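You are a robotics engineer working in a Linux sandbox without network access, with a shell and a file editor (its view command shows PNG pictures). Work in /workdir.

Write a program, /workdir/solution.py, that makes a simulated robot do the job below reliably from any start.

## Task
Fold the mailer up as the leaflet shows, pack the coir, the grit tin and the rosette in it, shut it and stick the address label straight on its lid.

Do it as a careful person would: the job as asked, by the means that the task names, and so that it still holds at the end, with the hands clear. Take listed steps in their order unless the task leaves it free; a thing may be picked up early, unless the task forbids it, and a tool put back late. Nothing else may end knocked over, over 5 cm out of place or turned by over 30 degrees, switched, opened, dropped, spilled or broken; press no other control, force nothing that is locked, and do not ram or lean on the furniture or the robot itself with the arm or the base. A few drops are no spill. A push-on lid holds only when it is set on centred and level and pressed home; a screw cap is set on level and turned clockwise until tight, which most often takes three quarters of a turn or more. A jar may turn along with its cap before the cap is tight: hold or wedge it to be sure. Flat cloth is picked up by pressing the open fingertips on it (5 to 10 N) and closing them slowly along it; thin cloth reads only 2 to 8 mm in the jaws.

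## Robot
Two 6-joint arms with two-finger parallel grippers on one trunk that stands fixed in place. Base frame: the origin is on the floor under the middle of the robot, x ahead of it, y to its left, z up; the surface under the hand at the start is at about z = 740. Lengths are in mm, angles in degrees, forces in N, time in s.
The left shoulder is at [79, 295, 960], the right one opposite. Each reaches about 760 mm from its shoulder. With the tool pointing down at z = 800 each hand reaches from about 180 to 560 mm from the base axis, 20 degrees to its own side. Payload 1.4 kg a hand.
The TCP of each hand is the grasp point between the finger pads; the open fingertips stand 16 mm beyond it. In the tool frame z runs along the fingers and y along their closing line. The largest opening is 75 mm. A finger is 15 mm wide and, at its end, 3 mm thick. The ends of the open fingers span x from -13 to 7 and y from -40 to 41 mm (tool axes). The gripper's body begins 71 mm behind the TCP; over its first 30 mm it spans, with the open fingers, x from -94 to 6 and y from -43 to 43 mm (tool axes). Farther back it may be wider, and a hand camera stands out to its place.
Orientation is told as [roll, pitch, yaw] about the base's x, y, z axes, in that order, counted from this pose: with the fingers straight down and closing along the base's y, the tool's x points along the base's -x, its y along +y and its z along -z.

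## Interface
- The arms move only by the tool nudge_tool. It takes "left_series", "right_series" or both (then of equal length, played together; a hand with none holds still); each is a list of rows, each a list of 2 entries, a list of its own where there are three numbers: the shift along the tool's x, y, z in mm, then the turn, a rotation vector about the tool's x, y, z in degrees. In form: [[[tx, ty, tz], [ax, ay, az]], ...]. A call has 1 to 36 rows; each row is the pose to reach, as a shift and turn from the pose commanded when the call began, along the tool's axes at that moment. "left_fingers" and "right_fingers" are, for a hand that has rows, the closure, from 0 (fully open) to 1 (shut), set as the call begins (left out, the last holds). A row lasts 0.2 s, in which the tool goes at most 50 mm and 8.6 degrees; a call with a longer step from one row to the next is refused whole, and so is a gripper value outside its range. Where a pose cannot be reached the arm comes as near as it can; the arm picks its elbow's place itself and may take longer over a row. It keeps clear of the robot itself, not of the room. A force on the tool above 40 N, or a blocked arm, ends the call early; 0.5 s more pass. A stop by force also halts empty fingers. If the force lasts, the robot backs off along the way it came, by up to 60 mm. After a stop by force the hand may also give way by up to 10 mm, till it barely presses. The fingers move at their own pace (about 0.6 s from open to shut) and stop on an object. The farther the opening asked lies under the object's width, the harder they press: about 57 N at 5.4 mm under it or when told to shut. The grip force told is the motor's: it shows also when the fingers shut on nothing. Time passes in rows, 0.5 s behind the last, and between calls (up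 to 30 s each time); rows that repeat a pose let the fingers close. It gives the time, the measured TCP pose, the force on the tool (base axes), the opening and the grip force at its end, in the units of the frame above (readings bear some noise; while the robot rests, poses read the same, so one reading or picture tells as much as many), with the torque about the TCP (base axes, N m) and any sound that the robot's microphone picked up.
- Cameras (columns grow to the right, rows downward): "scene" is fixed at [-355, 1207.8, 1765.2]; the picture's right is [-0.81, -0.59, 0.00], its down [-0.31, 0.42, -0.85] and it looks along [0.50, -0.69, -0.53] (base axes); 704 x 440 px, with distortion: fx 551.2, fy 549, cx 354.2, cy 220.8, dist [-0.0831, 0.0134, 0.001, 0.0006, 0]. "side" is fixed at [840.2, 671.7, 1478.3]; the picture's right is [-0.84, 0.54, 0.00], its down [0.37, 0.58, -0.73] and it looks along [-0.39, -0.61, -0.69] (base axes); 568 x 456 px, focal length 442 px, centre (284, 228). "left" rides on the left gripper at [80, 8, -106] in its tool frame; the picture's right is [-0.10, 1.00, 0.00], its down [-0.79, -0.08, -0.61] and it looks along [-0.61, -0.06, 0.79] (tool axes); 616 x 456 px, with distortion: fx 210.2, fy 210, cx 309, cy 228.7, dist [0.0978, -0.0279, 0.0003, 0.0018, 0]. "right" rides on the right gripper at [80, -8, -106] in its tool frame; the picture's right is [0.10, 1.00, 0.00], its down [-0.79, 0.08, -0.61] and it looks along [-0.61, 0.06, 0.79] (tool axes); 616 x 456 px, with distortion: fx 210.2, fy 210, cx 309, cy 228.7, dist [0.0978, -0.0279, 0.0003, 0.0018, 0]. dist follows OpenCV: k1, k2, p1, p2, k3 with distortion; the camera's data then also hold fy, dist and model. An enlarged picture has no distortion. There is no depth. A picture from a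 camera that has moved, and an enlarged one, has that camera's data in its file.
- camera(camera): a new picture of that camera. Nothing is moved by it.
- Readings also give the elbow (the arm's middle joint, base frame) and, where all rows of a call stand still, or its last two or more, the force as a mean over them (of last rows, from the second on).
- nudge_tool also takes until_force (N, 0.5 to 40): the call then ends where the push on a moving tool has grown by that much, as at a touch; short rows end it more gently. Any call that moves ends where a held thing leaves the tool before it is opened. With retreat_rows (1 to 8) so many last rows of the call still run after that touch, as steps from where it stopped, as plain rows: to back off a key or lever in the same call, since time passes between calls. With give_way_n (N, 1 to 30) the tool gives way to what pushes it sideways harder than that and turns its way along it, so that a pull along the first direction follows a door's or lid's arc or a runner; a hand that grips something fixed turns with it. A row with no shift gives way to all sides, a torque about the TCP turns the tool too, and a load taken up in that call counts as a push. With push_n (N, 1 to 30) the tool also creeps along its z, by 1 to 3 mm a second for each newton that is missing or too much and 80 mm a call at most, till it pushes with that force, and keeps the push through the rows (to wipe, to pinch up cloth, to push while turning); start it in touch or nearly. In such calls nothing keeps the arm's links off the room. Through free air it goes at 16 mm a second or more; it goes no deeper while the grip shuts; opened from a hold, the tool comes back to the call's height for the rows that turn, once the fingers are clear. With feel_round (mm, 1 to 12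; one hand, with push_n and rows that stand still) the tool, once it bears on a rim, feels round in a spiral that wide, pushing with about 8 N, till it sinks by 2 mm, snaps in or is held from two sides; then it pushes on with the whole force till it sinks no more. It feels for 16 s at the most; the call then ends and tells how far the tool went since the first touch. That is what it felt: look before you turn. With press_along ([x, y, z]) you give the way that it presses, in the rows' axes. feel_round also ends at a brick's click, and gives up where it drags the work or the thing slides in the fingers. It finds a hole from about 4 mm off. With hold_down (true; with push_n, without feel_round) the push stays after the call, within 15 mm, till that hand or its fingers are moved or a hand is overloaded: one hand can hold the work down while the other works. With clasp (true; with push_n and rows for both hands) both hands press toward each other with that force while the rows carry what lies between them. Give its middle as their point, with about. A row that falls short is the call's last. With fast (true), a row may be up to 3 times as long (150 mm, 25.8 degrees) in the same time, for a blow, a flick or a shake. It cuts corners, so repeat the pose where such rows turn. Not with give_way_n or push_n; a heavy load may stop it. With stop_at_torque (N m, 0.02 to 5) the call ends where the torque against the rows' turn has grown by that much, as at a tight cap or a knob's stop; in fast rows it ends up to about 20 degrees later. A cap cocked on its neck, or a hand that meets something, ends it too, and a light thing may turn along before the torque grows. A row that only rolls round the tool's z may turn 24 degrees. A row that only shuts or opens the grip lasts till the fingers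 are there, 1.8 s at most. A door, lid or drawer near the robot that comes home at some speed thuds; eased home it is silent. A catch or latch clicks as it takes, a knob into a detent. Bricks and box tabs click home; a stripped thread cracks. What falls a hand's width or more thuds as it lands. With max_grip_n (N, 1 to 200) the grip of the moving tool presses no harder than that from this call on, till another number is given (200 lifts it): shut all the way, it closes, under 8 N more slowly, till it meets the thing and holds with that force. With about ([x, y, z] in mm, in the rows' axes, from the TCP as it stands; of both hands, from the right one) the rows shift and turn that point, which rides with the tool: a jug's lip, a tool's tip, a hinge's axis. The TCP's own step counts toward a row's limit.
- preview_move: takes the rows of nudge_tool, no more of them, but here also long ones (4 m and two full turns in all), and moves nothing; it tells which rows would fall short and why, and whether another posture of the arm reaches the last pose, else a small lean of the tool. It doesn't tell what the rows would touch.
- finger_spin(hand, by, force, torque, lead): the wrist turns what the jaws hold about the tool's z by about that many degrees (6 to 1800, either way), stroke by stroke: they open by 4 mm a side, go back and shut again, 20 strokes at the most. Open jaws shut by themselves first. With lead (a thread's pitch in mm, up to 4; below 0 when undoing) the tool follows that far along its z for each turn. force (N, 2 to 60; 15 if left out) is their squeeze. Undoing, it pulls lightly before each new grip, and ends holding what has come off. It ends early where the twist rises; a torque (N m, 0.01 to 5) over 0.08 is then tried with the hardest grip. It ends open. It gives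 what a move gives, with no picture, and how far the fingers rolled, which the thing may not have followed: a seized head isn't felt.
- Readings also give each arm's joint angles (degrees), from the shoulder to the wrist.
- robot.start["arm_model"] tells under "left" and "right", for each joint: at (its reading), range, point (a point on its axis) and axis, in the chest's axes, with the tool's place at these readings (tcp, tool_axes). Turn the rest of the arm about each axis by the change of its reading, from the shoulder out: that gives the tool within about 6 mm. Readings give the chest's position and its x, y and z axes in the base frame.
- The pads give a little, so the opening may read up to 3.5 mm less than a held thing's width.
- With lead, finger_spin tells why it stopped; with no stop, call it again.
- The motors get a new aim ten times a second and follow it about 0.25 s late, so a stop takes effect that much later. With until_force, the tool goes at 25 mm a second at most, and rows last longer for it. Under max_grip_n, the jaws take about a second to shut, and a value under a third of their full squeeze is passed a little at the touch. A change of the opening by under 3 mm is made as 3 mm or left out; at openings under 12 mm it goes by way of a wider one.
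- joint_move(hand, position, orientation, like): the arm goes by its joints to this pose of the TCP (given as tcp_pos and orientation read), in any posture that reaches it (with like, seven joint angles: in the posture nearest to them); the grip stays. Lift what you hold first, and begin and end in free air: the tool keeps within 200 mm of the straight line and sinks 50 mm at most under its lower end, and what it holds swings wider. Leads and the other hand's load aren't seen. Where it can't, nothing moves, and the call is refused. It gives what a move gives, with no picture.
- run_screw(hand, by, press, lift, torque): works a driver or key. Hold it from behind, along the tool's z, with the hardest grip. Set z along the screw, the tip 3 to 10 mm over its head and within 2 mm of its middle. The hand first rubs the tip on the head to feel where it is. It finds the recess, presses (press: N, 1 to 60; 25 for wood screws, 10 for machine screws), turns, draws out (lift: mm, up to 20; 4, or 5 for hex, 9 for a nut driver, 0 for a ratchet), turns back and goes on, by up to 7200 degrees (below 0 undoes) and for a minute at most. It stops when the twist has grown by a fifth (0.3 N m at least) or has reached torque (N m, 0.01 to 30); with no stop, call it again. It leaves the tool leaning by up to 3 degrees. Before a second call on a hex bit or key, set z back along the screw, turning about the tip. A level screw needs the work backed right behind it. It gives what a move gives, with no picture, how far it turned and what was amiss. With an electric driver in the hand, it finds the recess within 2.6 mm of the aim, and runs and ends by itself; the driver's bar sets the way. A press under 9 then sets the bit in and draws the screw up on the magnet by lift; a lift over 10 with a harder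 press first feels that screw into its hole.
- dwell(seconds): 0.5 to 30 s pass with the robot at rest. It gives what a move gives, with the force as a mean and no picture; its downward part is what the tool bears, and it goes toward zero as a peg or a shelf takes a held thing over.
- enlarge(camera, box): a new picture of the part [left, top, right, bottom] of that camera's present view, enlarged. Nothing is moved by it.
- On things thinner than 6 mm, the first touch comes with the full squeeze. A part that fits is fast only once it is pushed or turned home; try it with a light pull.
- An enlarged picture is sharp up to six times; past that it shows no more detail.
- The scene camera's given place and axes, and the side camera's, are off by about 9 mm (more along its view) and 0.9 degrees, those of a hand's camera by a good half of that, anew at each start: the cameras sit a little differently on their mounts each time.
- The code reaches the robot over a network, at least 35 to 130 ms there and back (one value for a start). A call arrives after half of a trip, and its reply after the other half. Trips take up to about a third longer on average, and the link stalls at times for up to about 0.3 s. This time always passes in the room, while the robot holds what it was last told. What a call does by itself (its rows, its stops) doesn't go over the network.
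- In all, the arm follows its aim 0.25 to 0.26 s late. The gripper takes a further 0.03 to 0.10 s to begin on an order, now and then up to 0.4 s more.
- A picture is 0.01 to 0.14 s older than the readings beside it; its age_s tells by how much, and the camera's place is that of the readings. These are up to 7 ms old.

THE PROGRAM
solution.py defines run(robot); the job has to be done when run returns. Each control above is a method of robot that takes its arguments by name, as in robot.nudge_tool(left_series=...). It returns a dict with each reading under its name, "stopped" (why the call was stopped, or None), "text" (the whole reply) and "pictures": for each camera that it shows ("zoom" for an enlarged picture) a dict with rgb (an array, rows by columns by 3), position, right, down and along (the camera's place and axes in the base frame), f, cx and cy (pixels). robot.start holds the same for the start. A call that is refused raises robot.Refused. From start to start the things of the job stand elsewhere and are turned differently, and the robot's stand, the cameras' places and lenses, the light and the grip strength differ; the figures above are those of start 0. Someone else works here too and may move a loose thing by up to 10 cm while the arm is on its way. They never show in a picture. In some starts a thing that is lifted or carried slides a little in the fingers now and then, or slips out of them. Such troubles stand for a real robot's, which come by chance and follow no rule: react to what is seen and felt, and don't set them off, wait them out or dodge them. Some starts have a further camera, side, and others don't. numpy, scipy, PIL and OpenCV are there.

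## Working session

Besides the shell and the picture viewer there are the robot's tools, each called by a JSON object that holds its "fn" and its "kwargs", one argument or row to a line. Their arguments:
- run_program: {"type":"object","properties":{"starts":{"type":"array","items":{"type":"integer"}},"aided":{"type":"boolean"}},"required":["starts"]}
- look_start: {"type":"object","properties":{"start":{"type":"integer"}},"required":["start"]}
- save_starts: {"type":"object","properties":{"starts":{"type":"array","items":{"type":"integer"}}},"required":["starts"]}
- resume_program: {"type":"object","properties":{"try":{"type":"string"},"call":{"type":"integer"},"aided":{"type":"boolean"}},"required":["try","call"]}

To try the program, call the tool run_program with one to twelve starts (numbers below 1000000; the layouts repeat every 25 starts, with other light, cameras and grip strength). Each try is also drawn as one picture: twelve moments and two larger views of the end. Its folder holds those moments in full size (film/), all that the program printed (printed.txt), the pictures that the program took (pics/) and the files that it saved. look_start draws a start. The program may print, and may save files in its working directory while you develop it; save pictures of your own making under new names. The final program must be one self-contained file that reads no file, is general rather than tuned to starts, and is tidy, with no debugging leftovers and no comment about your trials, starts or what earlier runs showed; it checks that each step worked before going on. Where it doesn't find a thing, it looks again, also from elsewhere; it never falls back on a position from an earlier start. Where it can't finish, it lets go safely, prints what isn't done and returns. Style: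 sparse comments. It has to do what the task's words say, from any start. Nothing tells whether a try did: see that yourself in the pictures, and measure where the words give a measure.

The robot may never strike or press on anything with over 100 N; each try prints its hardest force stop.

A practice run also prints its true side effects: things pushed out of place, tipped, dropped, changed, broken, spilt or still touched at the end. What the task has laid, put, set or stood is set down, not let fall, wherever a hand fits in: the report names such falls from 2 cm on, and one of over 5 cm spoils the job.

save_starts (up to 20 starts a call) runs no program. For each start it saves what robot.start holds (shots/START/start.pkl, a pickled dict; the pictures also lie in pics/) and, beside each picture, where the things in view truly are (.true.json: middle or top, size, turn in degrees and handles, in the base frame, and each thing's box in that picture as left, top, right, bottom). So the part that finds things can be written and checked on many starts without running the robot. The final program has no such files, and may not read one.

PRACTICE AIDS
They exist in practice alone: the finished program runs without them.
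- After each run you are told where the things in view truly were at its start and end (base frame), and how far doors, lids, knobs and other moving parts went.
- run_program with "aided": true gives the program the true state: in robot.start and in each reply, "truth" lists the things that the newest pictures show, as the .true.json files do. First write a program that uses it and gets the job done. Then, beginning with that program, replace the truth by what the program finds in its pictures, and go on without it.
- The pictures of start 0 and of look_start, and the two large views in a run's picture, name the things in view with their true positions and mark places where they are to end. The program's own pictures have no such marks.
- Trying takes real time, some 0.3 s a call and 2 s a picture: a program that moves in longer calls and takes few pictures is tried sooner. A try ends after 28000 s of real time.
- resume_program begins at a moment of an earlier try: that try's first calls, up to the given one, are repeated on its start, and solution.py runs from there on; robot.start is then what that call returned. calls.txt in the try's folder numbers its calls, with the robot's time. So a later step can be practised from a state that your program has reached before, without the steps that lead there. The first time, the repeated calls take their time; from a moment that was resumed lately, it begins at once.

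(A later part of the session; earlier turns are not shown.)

```bash
cd /workdir && sed -n 224,392p job.py
```

```text
        B.travel({h:P(40,200)}); B.go({h:[P(45,125),P(-45,125),P(10,125),P(10,200)]},step=12); B.expect(back=89,lid=B.box.A['lid']+8); review(B,h,back=5,lid=6)
def side_pose(M,h,b,z,out=0,w=0,force=(0,0),finger=-1,ahead=-29,a=-12):
    "finger is -1 for the inner finger and 1 for the outer one."
    up=unit(vec(np.tan(np.radians(ahead)),sd(out),cd(out)))
    return lead(h,M(h,(a,b,z),up,pad=vec(0,finger*cd(out),-finger*sd(out))*(w/2+1e-3)),M.axes(h)@vec(0,*force),TIP)
def ears_grip(M,h,b,z,a=2): return side_pose(M,h,b,z,ahead=-34,a=a)
def hold_ears(B,h):
    "Pinches both ears where they meet, which keeps the front and back walls up."
    S=lambda M,*v: ears_grip(M,h,*v)
    M=approach(B,h,lambda M:S(M,130,110,-12),46,**{h+'_front_ear':5,h+'_back_ear':5})
    B.go({h:[S(M,106,90,-8),S(M,106,40),S(M,106,13)]},rest=1); B.settle(h)
    B.go({h:S(M,100,13)},{h:20},rest=1); B.settle(h); B.jaws(h,0)
    need(B.width(h)>1,'the ears were missed'); B.expect(**{h+'_front_ear':90,h+'_back_ear':90})
def let_go(B,h,width,out=0):
    B.jaws(h,width); B.sync(h); p,T=B.cmd[h]; B.leave(h,(p+B.place.axes(h)@(0,out,105),T))
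def raise_side(B,h,tilt=19):
    "The other hand tips the box, so that a finger gets under the side flap and stands it up."
    o=OTHER[h]; flat=B.cmd[o]; M=approach(B,h,lambda M:side_pose(M,h,235,165,30),0,tilt=2); S=lambda *a,**k: side_pose(M,h,*a,**k)
    def tipped(angle): return turned(flat,flat[0]+flat[1]@TIP,M.R@(SG[h]*angle,0,0))
    def P(angle,outer,out,r=60,gap=3,force=3):
        a=angle+outer; hinge=vec(-100+203*cd(angle),203*sd(angle))
        return S(*hinge+r*vec(cd(a),sd(a))+gap*vec(sd(a),-cd(a)),out,force=force*vec(-sd(a),cd(a)))
    B.go({h:S(262,180,35),o:tipped(tilt)},turn=3,rest=1)
    B.go({h:[S(270,135,50),S(260,82,58)]},rest=1); B.go({h:P(tilt,0,62,60,10,0)},step=12,rest=1)
    for v in [(tilt,20,56),(tilt*.6,40,52),(0,62,48),(0,88,45)]:
        B.go({h:P(*v),o:tipped(v[0])},step=8,turn=3,rest=1)
    B.go({h:S(110,105,42,0,(-3,0))},step=8,rest=1)
def roll(B,h):
    "Rolls the inner wall over the ears and squeezes it down."
    S=lambda *a: side_pose(B.place,h,*a); A=B.box.A; creased=A[h+' outer']>25 and A[h+' top']+A[h+' inner']>70
    if A[h+' outer']<=25:
        raise_side(B,h); B.go({h:S(104,110,42,75,(-3,0))},{h:75},step=8,rest=1); B.go({h:S(72,102,45,75,(-3,-2))},step=8)
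    else:
        approach(B,h,lambda M:side_pose(M,h,190,110,45,75,finger=1),75,tilt=2)
        B.go({h:[S(b,z,45,75,(force,0),1) for b,z,force in ((175,32,0),(128,42,-3),(105,50,-5))]},step=10,rest=1)
    if not creased: B.go({h:S(54,72,45,75,(0,-4))},step=8,rest=1)
    first=[(56,25,48,-5),(56,8,42,-4),(50,5,28,-2)] if creased else [(60,34,22,0),(52,18,17,0)]
    for w,out,z,force in first+[(46,0,15,0),(32,0,20,0),(18,0,28,0)]:
        B.insist({h:S(106,z,out,w,(force,0),1)},{h:w},rest=2)
def seat_pose(M,h,z,b=100): return side_pose(M,h,b,z,ahead=-43,a=32)
def stroke(B,h,force):
    "Squeezes the double wall shut and slides the fingers down it; gives how thick it was."
    S=lambda z: side_pose(B.place,h,100,z,ahead=-27,a=-8)
    B.go({h:S(37)},step=12,rest=1); B.settle(h,tries=1); B.jaws(h,0,6,max_grip_n=force); B.insist({h:S(8)},step=4,rest=1); width=B.width(h)
    B.sync(h); B.jaws(h,max(18,width+3),max_grip_n=200)
    return width
def palm(B,h,force,clicks):
    "Holds the double wall shut and presses on it with the palm."
    B.go({h:seat_pose(B.place,h,25)},step=12,rest=1); B.settle(h); B.jaws(h,0,6,max_grip_n=force)
    if B.width(h)<14:
        B.go({h:seat_pose(B.place,h,13)},step=4,rest=1)
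        for _ in range(2):
            if B.clicks<clicks: B.shift({h:[0*UP]*6},push_n=26,along=-UP)
    B.jaws(h,max(18,B.width(h)+3),max_grip_n=200); B.sync(h)
def seat(B,h,clicks):
    "Works the double wall till its tabs are heard to click into their slots; gives how thick it was."
    for firm,light in ((16,6),(10,9),(20,5),(7,12),(14,6),(18,9),(10,5)):
        width=stroke(B,h,firm)
        if B.clicks<clicks and 6<width<13: palm(B,h,light,clicks)
        if B.clicks>=clicks or not 6<width<26: break
    B.jaws(h,max(30,width+12)); B.leave(h,[lifted(B.cmd[h],35),side_pose(B.place,h,100,100)])
    return width
def side_grip(M,h,z): return side_pose(M,h,100,z,ahead=-30,a=0)
def hold_side(B,h):
    S=lambda M,z: side_grip(M,h,z)
    M=approach(B,h,lambda M:S(M,105),36,shift=5); B.go({h:S(M,85)},rest=1); B.settle(h); B.go({h:S(M,30)},rest=1); B.settle(h); B.jaws(h,0)
    need(B.width(h)>5,'the side wall was missed')
def side_poses(M,h): return [(h,side_pose(M,h,*v)) for v in ((235,165,30),(262,80,58),(160,57,62),(54,72,45,75),(100,92))]+[(h,seat_pose(M,h,14))]
def anchor(B,h,T):
    "Tows the box to T and presses it on the table there."
    for _ in range(3):
        if h in B.pressed: B.unhold(h,0*UP); B.feel(h,4)
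        tow(B,h,T); B.hold(h,18)
        if off(review(B,OTHER[h],shift=12,front=4,back=4,lid=4),T)<22: return
def first_ears(B):
    h=B.first; o=OTHER[h]; grips=lambda M:[ears_grip(M,h,*v) for v in ((100,13),(106,40),(106,90,-8))]
    T=spot(B,385,lambda M:ear_poses(M,h)+[(h,pose) for pose in grips(M.moved(-12))]+[(o,wall_pose(M,o,85))])
    anchor(B,o,T); set_front(B,h,85.5,2.6); fold_ears(B,h)
    if B.margin(h,*grips(B.place))<2: anchor(B,o,T)
    set_front(B,h,88,1.7); stand_back(B,h); hold_ears(B,h); B.unhold(o,0*UP); let_go(B,o,30,35)
def second_ears(B):
    h=B.first; o=OTHER[h]; review(B,o,0,front=12,back=8); need(min(B.box.A['front'],B.box.A['back'])>78,'the ears do not hold the walls up')
    tow(B,h,spot(B,385,lambda M:ear_poses(M,o)+side_poses(M,o)+[(h,ears_grip(M,h,100,13))])); review(B,o); fold_ears(B,o)
def lock_side(B,h):
    clicks=B.clicks+2
    for _ in range(3):
        roll(B,h)
        if B.sabotage(h): B.jaws(h,30); B.leave(h,[lifted(B.cmd[h],35),side_pose(B.place,h,100,100)]); B.expect(**{h+'_outer':52,h+'_top':55,h+'_inner':57}); review(B,h,tilt=2,**{h+'_outer':16,h+'_top':6,h+'_inner':12}); continue  #D
        width=seat(B,h,clicks)
        if B.clicks>=clicks: return B.expect(B.place,**{h+'_outer':90,h+'_top':88,h+'_inner':92})
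        outer,top,inner=(52,55,57) if width>6 else (0,5,20)
        B.expect(**{h+'_outer':outer,h+'_top':top,h+'_inner':inner}); review(B,h,tilt=2,**{h+'_outer':16,h+'_top':6,h+'_inner':12})
    raise Failed('the '+h+' wall does not lock')
def first_side(B): lock_side(B,OTHER[B.first])
PACKING=Frame(404,10,0)
def second_side(B):
    h=B.first; o=OTHER[h]; hold_side(B,o)
    if holding(B,h): let_go(B,h,40); B.expect(**{h+'_front_ear':84,h+'_back_ear':80})
    review(B,h,0,**{h+'_front_ear':8,h+'_back_ear':8})
    tow(B,o,spot(B,385,lambda M:side_poses(M,h)+[(o,side_grip(M,o,30))])); lock_side(B,h)
def to_packing(B):
    h=B.first; o=OTHER[h]; B.travel({h:lookout(B.place,h)})
    if not holding(B,o): hold_side(B,o)
    B.travel({h:lookout(PACKING,h)}); tow(B,o,PACKING); let_go(B,o,40); review(B,o)
# For each of the goods: its widths, where along the box it lands and where it is slid to, and the hand's lean.
GOODS={'coir':((44,64),-54,-54,20),'grit tin':((51,),16,6,14),'rosette':((43,),64,60,8)}
def grasp(place,side,tilt):
    "A hand that closes across side and leans toward it, with its pads about place."
    T=axes(-UP*cd(tilt)-side*sd(tilt),side)
    return place-T@vec(3,0,16)-side*12*sd(tilt)/cd(tilt),T
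def grasps(B,name,F):
    "The headings, leans and widths with which a thing may be taken, the best first."
    widths,_,_,least=GOODS[name]; turns=[(turn,widths[0],0) for turn in range(0,360,15)]
    if name=='coir': turns=[(F.yaw+90*k+off,widths[k%2],abs(off)) for k in range(4) for off in (0,-12,12) if not (off and k%2)]
    def worth(option):
        side,tilt,width,askew=option; poses=[grasp(F.o+UP*z,side,tilt) for z in (10,80)]; reach=B.margin(L,*poses)
        lid=min(norm(np.maximum(abs((HAND@T.T+p-B.place.o)@B.place.R-(85,0,150))-(25,154,70),0),1).min() for p,T in poses)
        return min(reach,8)+reach/50+side[1]/4-(tilt-least)/3-(width-widths[0])/2+min(lid,25)/6-askew/4
    options=[(rv(UP*turn)[:,0],least+more,width,askew) for turn,width,askew in turns for more in range(0,25,6)]
    return [option[:3] for option in sorted(options,key=worth,reverse=True)]
def best_grasp(B,name,F):
    ranked=grasps(B,name,F)
    def fine(side,tilt,_):
        poses=[grasp(F.o+(-6,0,10),side,tilt),grasp(F.o+UP*80,side,tilt)]
        return B.margin(L,*poses)>14 or all(B.reaches(L,pose) for pose in poses)
    return next((option for option in ranked[:15] if fine(*option)),ranked[0])
def fetch(B,name):
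    "Takes one of the goods off the board; gives the pose there, the hand's lean and how high it holds the thing."
    planned=[]
    def above(F):
        planned[:]=F.yaw,*best_grasp(B,name,F)
        return grasp(F.o+UP*80,*planned[1:3])
    F=close_in(B,L,name,above,75); yaw,side,tilt,width=planned
    if name=='coir': side=rv(UP*((F.yaw-yaw+90)%180-90))@side
    G=lambda z: grasp(F.o+UP*z,side,tilt)
    B.go({L:G(45)},{L:min(75,width+24)},rest=1); B.settle(L); B.go({L:G(16)},step=12,rest=1); B.settle(L,tries=1); B.feel(L,4); foot=B.tip(L)[2]-TABLE
    need(foot<20,'a finger landed on the '+name)
    B.go({L:G(foot+4)},rest=1); B.jaws(L,0,6,max_grip_n=12); need(abs(B.width(L)-width)<8,'the '+name+' was missed')
    need(B.go({L:[G(foot+20),G(75)]},step=15),'the '+name+' slipped')
    return G(foot+4),tilt,foot+4-(FOOT[name] if foot>6 else 0)
def aside(B):
    "Takes the left hand to where its ways to the goods and to the box are both clear of the lid."
    B.travel({L:grasp(B.place.o+B.place.R@(-20,270,110),B.place.R[:,1],14)},step=25)
def put(B,name,tilt,grip):
    _,land,b,least=GOODS[name]; askew=max(0,tilt-least-6); tilt-=askew; low=3+grip+20*sd(askew); P=lambda M,b,z: grasp(M.o+M.R@(0,b,z),M.R[:,1],tilt)
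    aside(B); approach(B,L,lambda M:P(M,land,105),eye=R); B.settle(L); glance(B,L,3); M=B.place
    for dodge in (0,-6,6,-12):
        need(B.width(L)>30,'the '+name+' slipped'); B.go({L:[P(M,land+dodge,30),P(M,land+dodge,low+2)]},step=12,rest=1); high=B.tip(L)[2]-TABLE-low
        if high<8: break
        B.go({L:P(M,land+dodge,low+high+22)},rest=1)
    need(high<20,'the '+name+' did not go in'); B.go({L:P(M,b+dodge,low)},step=12,rest=1)
    B.jaws(L,min(75,B.width(L)+8),max_grip_n=200); B.go({L:[P(M,b+dodge+10*sd(tilt),25),P(M,b+30*sd(tilt),115)]},step=20)
def rise(B): B.go({L:lifted(B.cmd[L],max(0,860-B.cmd[L][0][2]))}); aside(B)
def carry(B,name):
    "Takes one of the goods to the box, or else back to the board."
    aside(B); home,tilt,grip=fetch(B,name)
    try: put(B,name,tilt,grip)
    except Failed:
        if B.width(L)>30: rise(B); B.travel({L:lifted(home,70)},step=20); B.go({L:home},step=12,rest=1)
        raise
def unpacked(B):
    "The goods whose colour is not seen at their place in the box."
    M=approach(B,L,lambda M:M(L,(-15,20,135),lean(-15,5)),0); cam=B.shot(L).view(B.err)
    for name in GOODS: B.judge_thing(name,spy(cam,name,3,M,90),cam)  #D
    def there(name,blob):
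        X=((cam.on(blob,TABLE+24)-M.o)@M.R)[:,:2]; a,b=X.mean(0)
        return abs(a)<55 and abs(b-GOODS[name][2])<35 and 400<cv2.contourArea(cv2.convexHull(X.astype(np.float32)))<6000
    return [name for name in GOODS if not any(there(name,blob) for blob in blobs(cam,name)) and not spy(cam,name,3,M,90)]
def astray(B,name):
```

```bash
cd /workdir && cat bot.py eye.py
```

```text
from see import *
import re
JOINTS=[0,1,3,4,5,6]
def lean(ahead=0,out=0):
    "Direction from fingertip to wrist for a lean away from the robot and outward."
    return unit([np.tan(np.radians(ahead)),np.tan(np.radians(out)),1])
def slant(rise,around): return vec(cd(rise)*sd(around),cd(rise)*cd(around),sd(rise))
def heading(c):
    "The camera's side of the hand: 0 is outward, -90 is toward the robot."
    return vec(sd(c),cd(c),0)
class Frame:
    "A place on the table. Each hand sees it mirrored: a runs away from the robot and b outward."
    def __init__(s,x,y,yaw):
        s.o=vec(x,y,TABLE); s.yaw=yaw; s.R=rv((0,0,yaw))
    def axes(s,h): return s.R*(1,SG[h],1)
    def __call__(s,h,tip,up=UP,cam=-90,at=TIP,pad=None):
        A=s.axes(h); T=axes(-A@up,A@(heading(cam) if np.isscalar(cam) else vec(*cam))); p=s.o+A@vec(*tip)-T@at
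        if pad is not None: p=p-T[:,1]*np.sign(T[:,1]@A@vec(*pad))*norm(pad)
        return p,T
    def local(s,h,X): return s.axes(h).T@(X-s.o)
    def moved(s,a=0,b=0,turn=0): return Frame(*(s.o+s.R@(a,b,0))[:2],s.yaw+turn)
def reading(r,h):
    T=Rotation.from_euler('xyz',r[h+'_orientation'],degrees=True).as_matrix()@DOWN
    return vec(*r[h+'_tcp_pos']),T,vec(*r[h+'_joint angles'])[JOINTS]
class Shot:
    "A hand's picture, with the camera's place in the tool's axes."
    def __init__(s,h,picture,r):
        s.h=h; s.cam=Cam(picture); p,T,s.q=reading(r,h); s.mount=T.T@(s.cam.o-p),T.T@s.cam.R
    def place(s,err):
        p,T=true_pose(s.h,s.q,err)
        return p+T@(s.mount[0]+err[12:15]),T@rv(err[15:])@s.mount[1]
    def view(s,err):
        s.cam.o,s.cam.R=s.place(err[s.h])
        return s.cam
def calibrate(sights,tips,blank):
    "Both arms' errors and the blank's place, from where each picture shows the blank and the fingertips."
    def unpack(z): return {L:z[:18]*SPREAD,R:z[18:36]*SPREAD},Mailer(blank.o+(*z[36:38]*30,0),rv(UP*z[38]*5)@blank.R)
    def misfit(z):
        err,box=unpack(z); out=[]
        for shot,o,Q in sights:
            o1,Q1=shot.place(err[shot.h]); d=np.r_[(box.o+box.R@(o+160*Q[:,2])-o1-160*Q1[:,2])/.9,np.degrees(cv2.Rodrigues(box.R@Q@Q1.T)[0][:,0])/.22]
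            out+=list(d/np.sqrt(1+norm(d)/4))
        for shot,rays,points in tips:
            e=err[shot.h]; d=(points-shot.mount[0]-e[12:15])@rv(e[15:])@shot.mount[1]; d=(d[:,:2]/d[:,2:]-rays).ravel()*300
            out+=list(d/np.sqrt(1+norm(d)/4))
        return np.r_[out,z]
    best=least_squares(misfit,np.zeros(39),method='lm',ftol=1e-4)
    return *unpack(best.x),norm(best.fun[:6*len(sights)].reshape(-1,6),1)
def sight(shot,box):
    return shot,box.R.T@(shot.cam.o-box.o),box.R.T@shot.cam.R
def tip_sight(shot,width):
    points=vec((6.2,-2-width/2,16),(6.2,2+width/2,16)) if width>10 else vec((5.9,0,16))
    cam=shot.cam; found=fingertips(cam,cam.px((points-shot.mount[0])@shot.mount[1]@cam.R.T+cam.o))
    return [] if found is None else [(shot,(cam.ray(found)@cam.R)[:,:2],points)]
class Failed(Exception):
    "A step did not work."
def need(fine,trouble):
    if not fine: raise Failed(trouble)
def lifted(pose,z): return pose[0]+UP*z,pose[1]
def drawn(pose,back): return pose[0]-pose[1][:,2]*back,pose[1]
def turned(pose,pivot,turn): return pivot+rv(turn)@(pose[0]-pivot),rv(turn)@pose[1]
def carried(pose,M,T): return T.o+T.R@M.R.T@(pose[0]-M.o),T.R@M.R.T@pose[1]
def block(*spans): return np.stack(np.meshgrid(*[np.linspace(a,b,int(b-a)//22+2) for a,b in spans]),-1).reshape(-1,3)
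# The hand's fingers, body, camera and wrist, in the tool's axes.
HAND=np.concatenate([block((-26,7),(-8,8),(-10,16)),block((-55,7),(-22,22),(-52,-33)),block((-97,5),(-42,42),(-87,-58)),block((70,100),(-23,23),(-125,-95)),block((-110,-14),(-30,30),(-200,-140))])
def off_trunk(p,T):
    P=HAND@T.T+p
    return np.maximum(P[:,0]-np.minimum(162,155-.18*(P[:,2]-900)),abs(P[:,1])-420).min()
class Bot:
    "The two arms, commanded and read in true poses."
    def __init__(s,robot):
        s.robot=robot; s.last=robot.start; s.err={h:np.zeros(18) for h in SG}; s.cmd={}; s.pressed={}; s.stop=None; s.misfit=[]; s.seen={}; s.clicks=0; s.first=None; s.packed=set(); s.wall=-900
        s.sync(L,R)
    def call(s,name,**kw):
        r=getattr(s.robot,name)(**kw)
        if 'left_tcp_pos' in r: s.last=r
        s.clicks+=sum(line.count('click') for line in r['text'].split('\n') if line.startswith('heard'))
        return r
    def pose(s,h):
        p,T,q=reading(s.last,h); P,_,T0=fk(h,q); p1,T1=true_pose(h,q,s.err[h])
        return p+p1-P[6],T1@T0.T@T
    def tip(s,h,at=TIP):
        p,T=s.pose(h)
        return p+T@at
    def force(s,h): return vec(*s.last.get(h+'_mean force',s.last[h+'_wrist_force']))
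    def width(s,h): return s.last[h+'_grip_width']
    def margin(s,h,*poses):
        "Roughly the degrees by which the poses keep off the joints' ends, the trunk and the wall."
        read=[read_pose(h,pose,s.err[h],1) for pose in poses]
        return min(min(ik(h,*pose)[1],off_trunk(*pose)/2+1,s.off_wall(h,pose)/2) for pose in read)
    def off_wall(s,h,pose):
        return fk(h,ik(h,*pose)[0])[0][:,1].min()-s.wall-55 if h==R and pose[0][1]<-150 else 99
    def sync(s,*hands):
        for h in hands: s.cmd[h]=s.pose(h)
    def recalibrate(s,sights,tips,blank):
        s.err,blank,s.misfit=calibrate(sights,tips,blank); s.sync(L,R)
        return blank
    def level(s,h): s.cmd[h]=np.r_[s.cmd[h][0][:2],s.pose(h)[0][2]],s.cmd[h][1]
    def send(s,rows,jaws=None,along=None,**options):
        "Plays poses; tells whether all of them were played."
        for i in range(0,len(next(iter(rows.values()))),36):
            args=dict(options)
            for h in rows:
                p0,T0=read_pose(h,s.cmd[h],s.err[h]); poses=[read_pose(h,row,s.err[h]) for row in rows[h][i:i+36]]
                args[h+'_series']=[[(T0.T@(p-p0)).round(3).tolist(),logR(T0.T@T).round(3).tolist()] for p,T in poses]
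                if jaws and h in jaws: args[h+'_fingers']=max(0,1-jaws[h]/75)
                if along is not None: args['press_along']=(s.cmd[h][1].T@unit(along)).round(4).tolist()
                s.cmd[h]=rows[h][i:i+36][-1]
            r=s.call('nudge_tool',**args); s.stop=r['stopped'] or ('out of reach' if 'out of reach' in r['text'] else None)
            if s.stop:
                s.sync(*rows); s.row=i+int((re.findall(r'row (\d+)',r['text']) or [1])[0])
                return False
        return True
    def insist(s,ways,jaws=None,**options):
        "A move that goes on when card gives way between the fingers."
        for _ in range(3):
            if s.go(ways,jaws,**options) or 'left the tool' not in s.stop: break
    def go(s,ways,jaws=None,step=25,turn=6,rest=0,**options):
        "Moves the hands together through their lists of poses, and passes over those that are out of reach."
        ways={h:[s.cmd[h]]+(w if isinstance(w,list) else [w]) for h,w in ways.items()}; rows={h:[] for h in ways}; leg=[]
        for k in range(1,max(map(len,ways.values()))):
            legs={h:(w[min(k-1,len(w)-1)],w[min(k,len(w)-1)]) for h,w in ways.items()}
            n=1+int(max(max(norm(b[0]-a[0])/step,norm(logR(a[1].T@b[1]))/turn) for a,b in legs.values())); leg+=[k]*n
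            for h,(a,b) in legs.items():
                d=logR(a[1].T@b[1]); rows[h]+=[(a[0]+(b[0]-a[0])*i/n,a[1]@rv(d*i/n)) for i in range(1,n+1)]
        if s.send({h:w+w[-1:]*rest for h,w in rows.items()},jaws,**options): return True
        k=leg[min(s.row,len(leg))-1]
        return s.stop=='out of reach' and k<leg[-1] and s.go({h:w[k+1:] or w[-1:] for h,w in ways.items()},jaws,step,turn,rest,**options)
    def leave(s,h,way,**options):
        "A move that has to take a hand clear of the card."
        s.go({h:way},**options); end=way[-1] if isinstance(way,list) else way
        need(norm(s.pose(h)[0]-end[0])<40,'the '+h+' hand did not get clear')
    def travel(s,goals,jaws=None,step=35):
        "Nearly straight moves in free air on which the wrists turn as their joints do."
        def between(h,k):
            (p0,T0),(p1,T1)=s.cmd[h],goals[h]; P,_,T=fk(h,ik(h,p0,T0)[0]*(1-k)+ik(h,p1,T1)[0]*k); p=p0+(p1-p0)*k
            return p if s.margin(h,(p,T))>3 else P[6],T
        for _ in range(2):
            if s.go({h:[between(h,k) for k in (.25,.5,.75)]+[goals[h]] for h in goals},jaws,step,8,1): return s.settle(*goals,tries=1,tol=7)
            if s.stop!='out of reach' and 'left the tool' not in s.stop: break
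        need(all(norm(s.cmd[h][0]-p)<15 for h,(p,T) in goals.items()),'a hand did not get through: '+s.stop)
    def reaches(s,h,pose):
        p0,T0=read_pose(h,s.cmd[h],s.err[h]); q0,q1=ik(h,p0,T0)[0],ik(h,*read_pose(h,pose,s.err[h]))[0]
        rows=[fk(h,q0+(q1-q0)*k) for k in (.25,.5,.75,1)]
        text=s.call('preview_move',**{h+'_series':[[(T0.T@(P[6]-p0)).tolist(),logR(T0.T@T).tolist()] for P,_,T in rows]})['text']
        return 'row 4' not in text
    def shift(s,ways,jaws=None,**options):
        return s.send({h:[(s.cmd[h][0]+d,s.cmd[h][1]) for d in ds] for h,ds in ways.items()},jaws,**options)
    def jaws(s,h,width,rows=2,**options): return s.shift({h:[0*UP]*rows},{h:width},**options)
    def settle(s,*hands,tries=2,tol=1.2):
        "Takes out what a hand in free air stands off its command."
        goal=dict(s.cmd)
        for _ in range(tries):
            off={h:goal[h][0]-s.pose(h)[0] for h in hands}
            if max(map(norm,off.values()))<tol: break
            if not s.shift({h:[d*min(.8,12/(norm(d)+1e-9))]*2 for h,d in off.items()}): return
        s.cmd.update(goal)
    def turn(s,h,axis,angle,at,step=3,**options):
        p,T=s.cmd[h]; n=int(abs(angle)/step)+1
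        return s.send({h:[turned((p,T),p+T@at,axis*angle*min(1,i/n)) for i in range(1,n+2)]},**options)
    def feel(s,h,force=8):
        "Lowers the hand till it stands on something."
        for rows in (5,3,3,3,3,3):
            z=s.tip(h)[2]; s.shift({h:[0*UP]*rows},push_n=force,along=-UP)
            if z-s.tip(h)[2]<1 or s.force(h)[2]>force+1: break
        s.level(h)
    def hold(s,h,force=22):
        s.feel(h); s.pressed[h]=0*UP; more=force-8
        for _ in range(3):
            d=give(h,s.pose(h),-UP*more,TIP); n=int(norm(d)/8)+1; s.pressed[h]=s.pressed[h]+d
            s.shift({h:[d*min(1,i/n) for i in range(1,n+2)]}); more=force+2-s.force(h)[2]
            if more<5: break
    def unhold(s,h,away=50*UP):
        d=-s.pressed.pop(h,0*UP); s.shift({h:[d/2,d,d]+[d+away*i/3 for i in (1,2,3,3)]}); s.sync(h)
    @property
    def place(s): return Frame(*s.box.o[:2],np.degrees(np.arctan2(-s.box.R[0,1],s.box.R[1,1])))
    def expect(s,place=None,**angles):
        "Tells the model of the mailer what has been done to it."
        if place: s.box=Mailer(place.o,place.R,s.box.A)
        s.box.A.update({n.replace('_',' '):a for n,a in angles.items()})
    def shot(s,h):
        r=s.call('camera',camera=h)
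        return Shot(h,r['pictures'][h],s.last)
def give(h,pose,force,at):
    "How far the command has to lead for a fingertip to push with this force."
    P,A,T=fk(h,ik(h,*pose)[0]); J=np.cross(A,(P[6]+T@at-P[:6])/1000).T
    return 1000*J@(J.T@force/STIFFNESS)
def lead(h,pose,force,at=EDGE): return pose[0]+give(h,pose,force,at),pose[1]
from bot import *
VIEWS=[((-20,120,130),(-10,10),-90),((30,130,110),(-5,20),0),((-40,130,110),(-35,10),-45),((20,120,120),(-25,15),-160),((70,130,130),(-4,5),-60),((-50,130,120),(-5,38),-90)]
def parked(h): return vec(300,SG[h]*300,930),DOWN
def park(B,*hands,jaws=None):
    B.go({h:lifted(B.cmd[h],max(0,890-B.cmd[h][0][2])) for h in hands},step=35)
    B.travel({h:parked(h) for h in hands},jaws)
def seen(found): return found[2]>40 and found[1]>.27*found[2]
def fit_blank(cam,blank):
    "The blank as a badly known camera sees it."
    spread=about(blank,cam.o,8,3); best=fit(cam,blank,spread)
    for u,v in [(1,0),(-1,0),(0,1),(0,-1),(1,1),(-1,-1),(1,-1),(-1,1)]:
        if best[1]>max(30,.36*best[2]): break
        best=max(best,fit(cam,moved(blank,spread[:,3:]@(cam.R@(u,v,0))*1.2),spread),key=lambda f:f[1])
    return best
def find_blank(B):
    cams=[B.shot(h).view(B.err) for h in SG]+[Cam(B.call('camera',camera='scene')['pictures']['scene'])]
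    found=[(fit(cam,guess,about(guess,cam.o,8,2)),guess) for cam in cams for guess in blank_guesses(cam)]
    best,guess=max(found,key=lambda f:f[0][1])
    print('blank',guess.o,best[1:])  #D
    return guess if seen(best) else None
def survey(B):
    "Finds the flat blank and learns from pictures of it how far the arms' readings are off."
    park(B,L,R,jaws={L:75,R:75}); tips=[t for h in SG for t in tip_sight(B.shot(h),B.width(h))]
    for attempt in range(4):
        blank=find_blank(B)
        if blank is None:
            B.travel({h:(vec(260+40*attempt,SG[h]*(150+30*attempt),980),DOWN) for h in SG}); continue
        W=Frame(np.clip(blank.o[0],350,400),np.clip(blank.o[1],-30,50),0); sights=[]
        for i in range(len(VIEWS)):
            views={L:VIEWS[i],R:VIEWS[i-2]}
            B.travel({h:W(h,tip,lean(*up),cam) for h,(tip,up,cam) in views.items()},{L:0,R:0})
            for h in SG:
                shot=B.shot(h); tips+=tip_sight(shot,0); found=fit_blank(shot.view(B.err),blank)
                print(h,i,'%.0f/%d'%found[1:],end=' ')  #D
                if seen(found): sights.append(sight(shot,found[0]))
            if sights: blank=B.recalibrate(sights,tips,blank)
        good={h:sum(s.h==h and e<4 for (s,_,_),e in zip(sights,B.misfit)) for h in SG}
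        print(good,B.misfit)  #D
        if min(good.values())>3 and sum(good.values())>=len(sights)-1: return blank
        B.err={h:np.zeros(18) for h in SG}; B.sync(L,R); park(B,L,R)
    raise Failed('the blank was not found')
def lookout(M,h):
    p,T=Frame(*M.o[:2],np.clip(M.yaw*SG[h],-8,16)*SG[h])(h,(-55,215,170),lean(-8,20))
    return p+(max(0,14-off_trunk(p,T)),0,0),T
def search(cam,box,tilt,loose):
    "Tries places all around the one where the mailer was."
    guesses=[moved(box,np.r_[x,y,0,0,0,turn,np.zeros(len(NAMES)-1)]) for x in range(-110,111,22) for y in range(-110,111,22) for turn in (-20,-10,0,10,20) if x*x+y*y<125**2]
    rough=[fit(cam,guess,about(guess,guess.o,10,4)[:,[0,1,5]],(7,3.5)) for guess in guesses]
    return max((follow(cam,f[0],5,tilt,**loose) for f in sorted(rough,key=lambda f:.2*f[2]-f[1])[:4]),key=lambda f:f[1])
def look(B,h,shift=8,tilt=0,free=True,**loose):
    "Brings the model of the mailer up to date from a hand's picture; a free hand may look from elsewhere."
    if not tilt: B.expect(B.place)
    for attempt in range(3):
        cam=B.shot(h).view(B.err); box,share,_=follow(cam,B.box,shift,tilt,**loose)
        B.judge(h,cam,shift,tilt,loose,box,share)  #D
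        if share<.3:
            other,better,_=search(cam,B.box,tilt,loose)
            if better>share+.03: box,share=other,better
        if share>=.27:
            B.box=box
            return B.place
        if not free: break
        B.go({h:lifted(B.cmd[h],max(0,900-B.cmd[h][0][2]))}); B.travel({h:lifted(lookout(B.place.moved(-25*attempt),h),25*attempt)})
    raise Failed('the mailer is not to be seen as it should be')
def glance(B,h,shift,**loose):
    "A look from a hand that is at work; tells whether the mailer was seen about as expected."
    cam=B.shot(h).view(B.err); box,share,_=follow(cam,B.box,shift,**loose)
    B.judge(h,cam,shift,0,loose,box,share)  #D
    if share>=.25: B.box=box
    return share>=.25
def approach(B,h,pose,jaws=None,eye=None,step=35,**spread):
    "Goes to a pose by the mailer and looks, till the mailer is seen to stay put."
    for _ in range(4):
        goal=pose(B.place); B.travel({h:goal},None if jaws is None else {h:jaws},step); M=look(B,eye or h,**spread)
        if norm(pose(M)[0]-B.cmd[h][0])<25: return M
    raise Failed('the mailer does not stay put')
def review(B,h,jaws=None,**spread): return approach(B,h,lambda M:lookout(M,h),jaws,**spread)
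ROOM=Frame(0,0,0)
FOOT={'coir':9,'grit tin':9,'rosette':9,'label':75}
def spy(cam,name,foot,near=None,within=135):
    "The thing's place in this picture, or None."
    found=[(misfit,v) for misfit,v in find(cam,name,TABLE+foot) if misfit<(4.5 if name=='rosette' else 2.4)]
    if near is not None: found=[(misfit+norm(v[:2]-near.o[:2])/80,v) for misfit,v in found if norm(v[:2]-near.o[:2])<within]
    return Frame(*min(found,key=lambda f:f[0])[1]) if found else None
def scout(B,h,*names):
    "Looks over a hand's side of the table, from one place after another, till the things are found."
    missing=list(names)
    for x,y,pitch in ((390,390,20),(280,390,-8),(440,300,10),(370,490,25),(330,380,0),(430,260,25),(270,270,-8),(460,420,30),(260,480,-8)):
        B.travel({h:ROOM(h,(x,min(y,-B.wall-110) if h==R else y,195),lean(-pitch,0))},{h:0}); cam=B.shot(h).view(B.err)
        if h==R and B.wall<-850: B.wall=table_end(cam)
        for name in list(missing):
            place=spy(cam,name,FOOT[name],B.seen.get(name),300)
            B.judge_thing(name,place,cam)  #D
            if place: B.seen[name]=place; missing.remove(name)
        if not missing: return
    raise Failed('not found: '+', '.join(missing))
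def close_in(B,h,name,pose,jaws):
    "Goes to a pose by a thing and looks from there, till the thing is seen to stay put."
    for _ in range(5):
        was=B.seen[name]; B.travel({h:pose(was)},{h:jaws}); cam=B.shot(h).view(B.err); place=spy(cam,name,FOOT[name],was)
        B.judge_thing(name,place,cam)  #D
        if place is None: B.go({h:lifted(B.cmd[h],max(0,900-B.cmd[h][0][2]))}); scout(B,h,name); continue
        B.seen[name]=place
        if norm(place.o-was.o)<25: return place
    raise Failed('the '+name+' does not stay put')
def obstacles(B):
    "The feeder, the board and the goods as blocks: each one's place, half length, half width and height."
    row=B.seen['rosette'].o-B.seen['coir'].o; board=Frame(*B.seen['grit tin'].o[:2],np.degrees(np.arctan2(row[1],row[0])))
    return [(B.seen['label'].moved(38),(60,59,77)),(board,(130,50,9)),(board,(110,32,42))]
```

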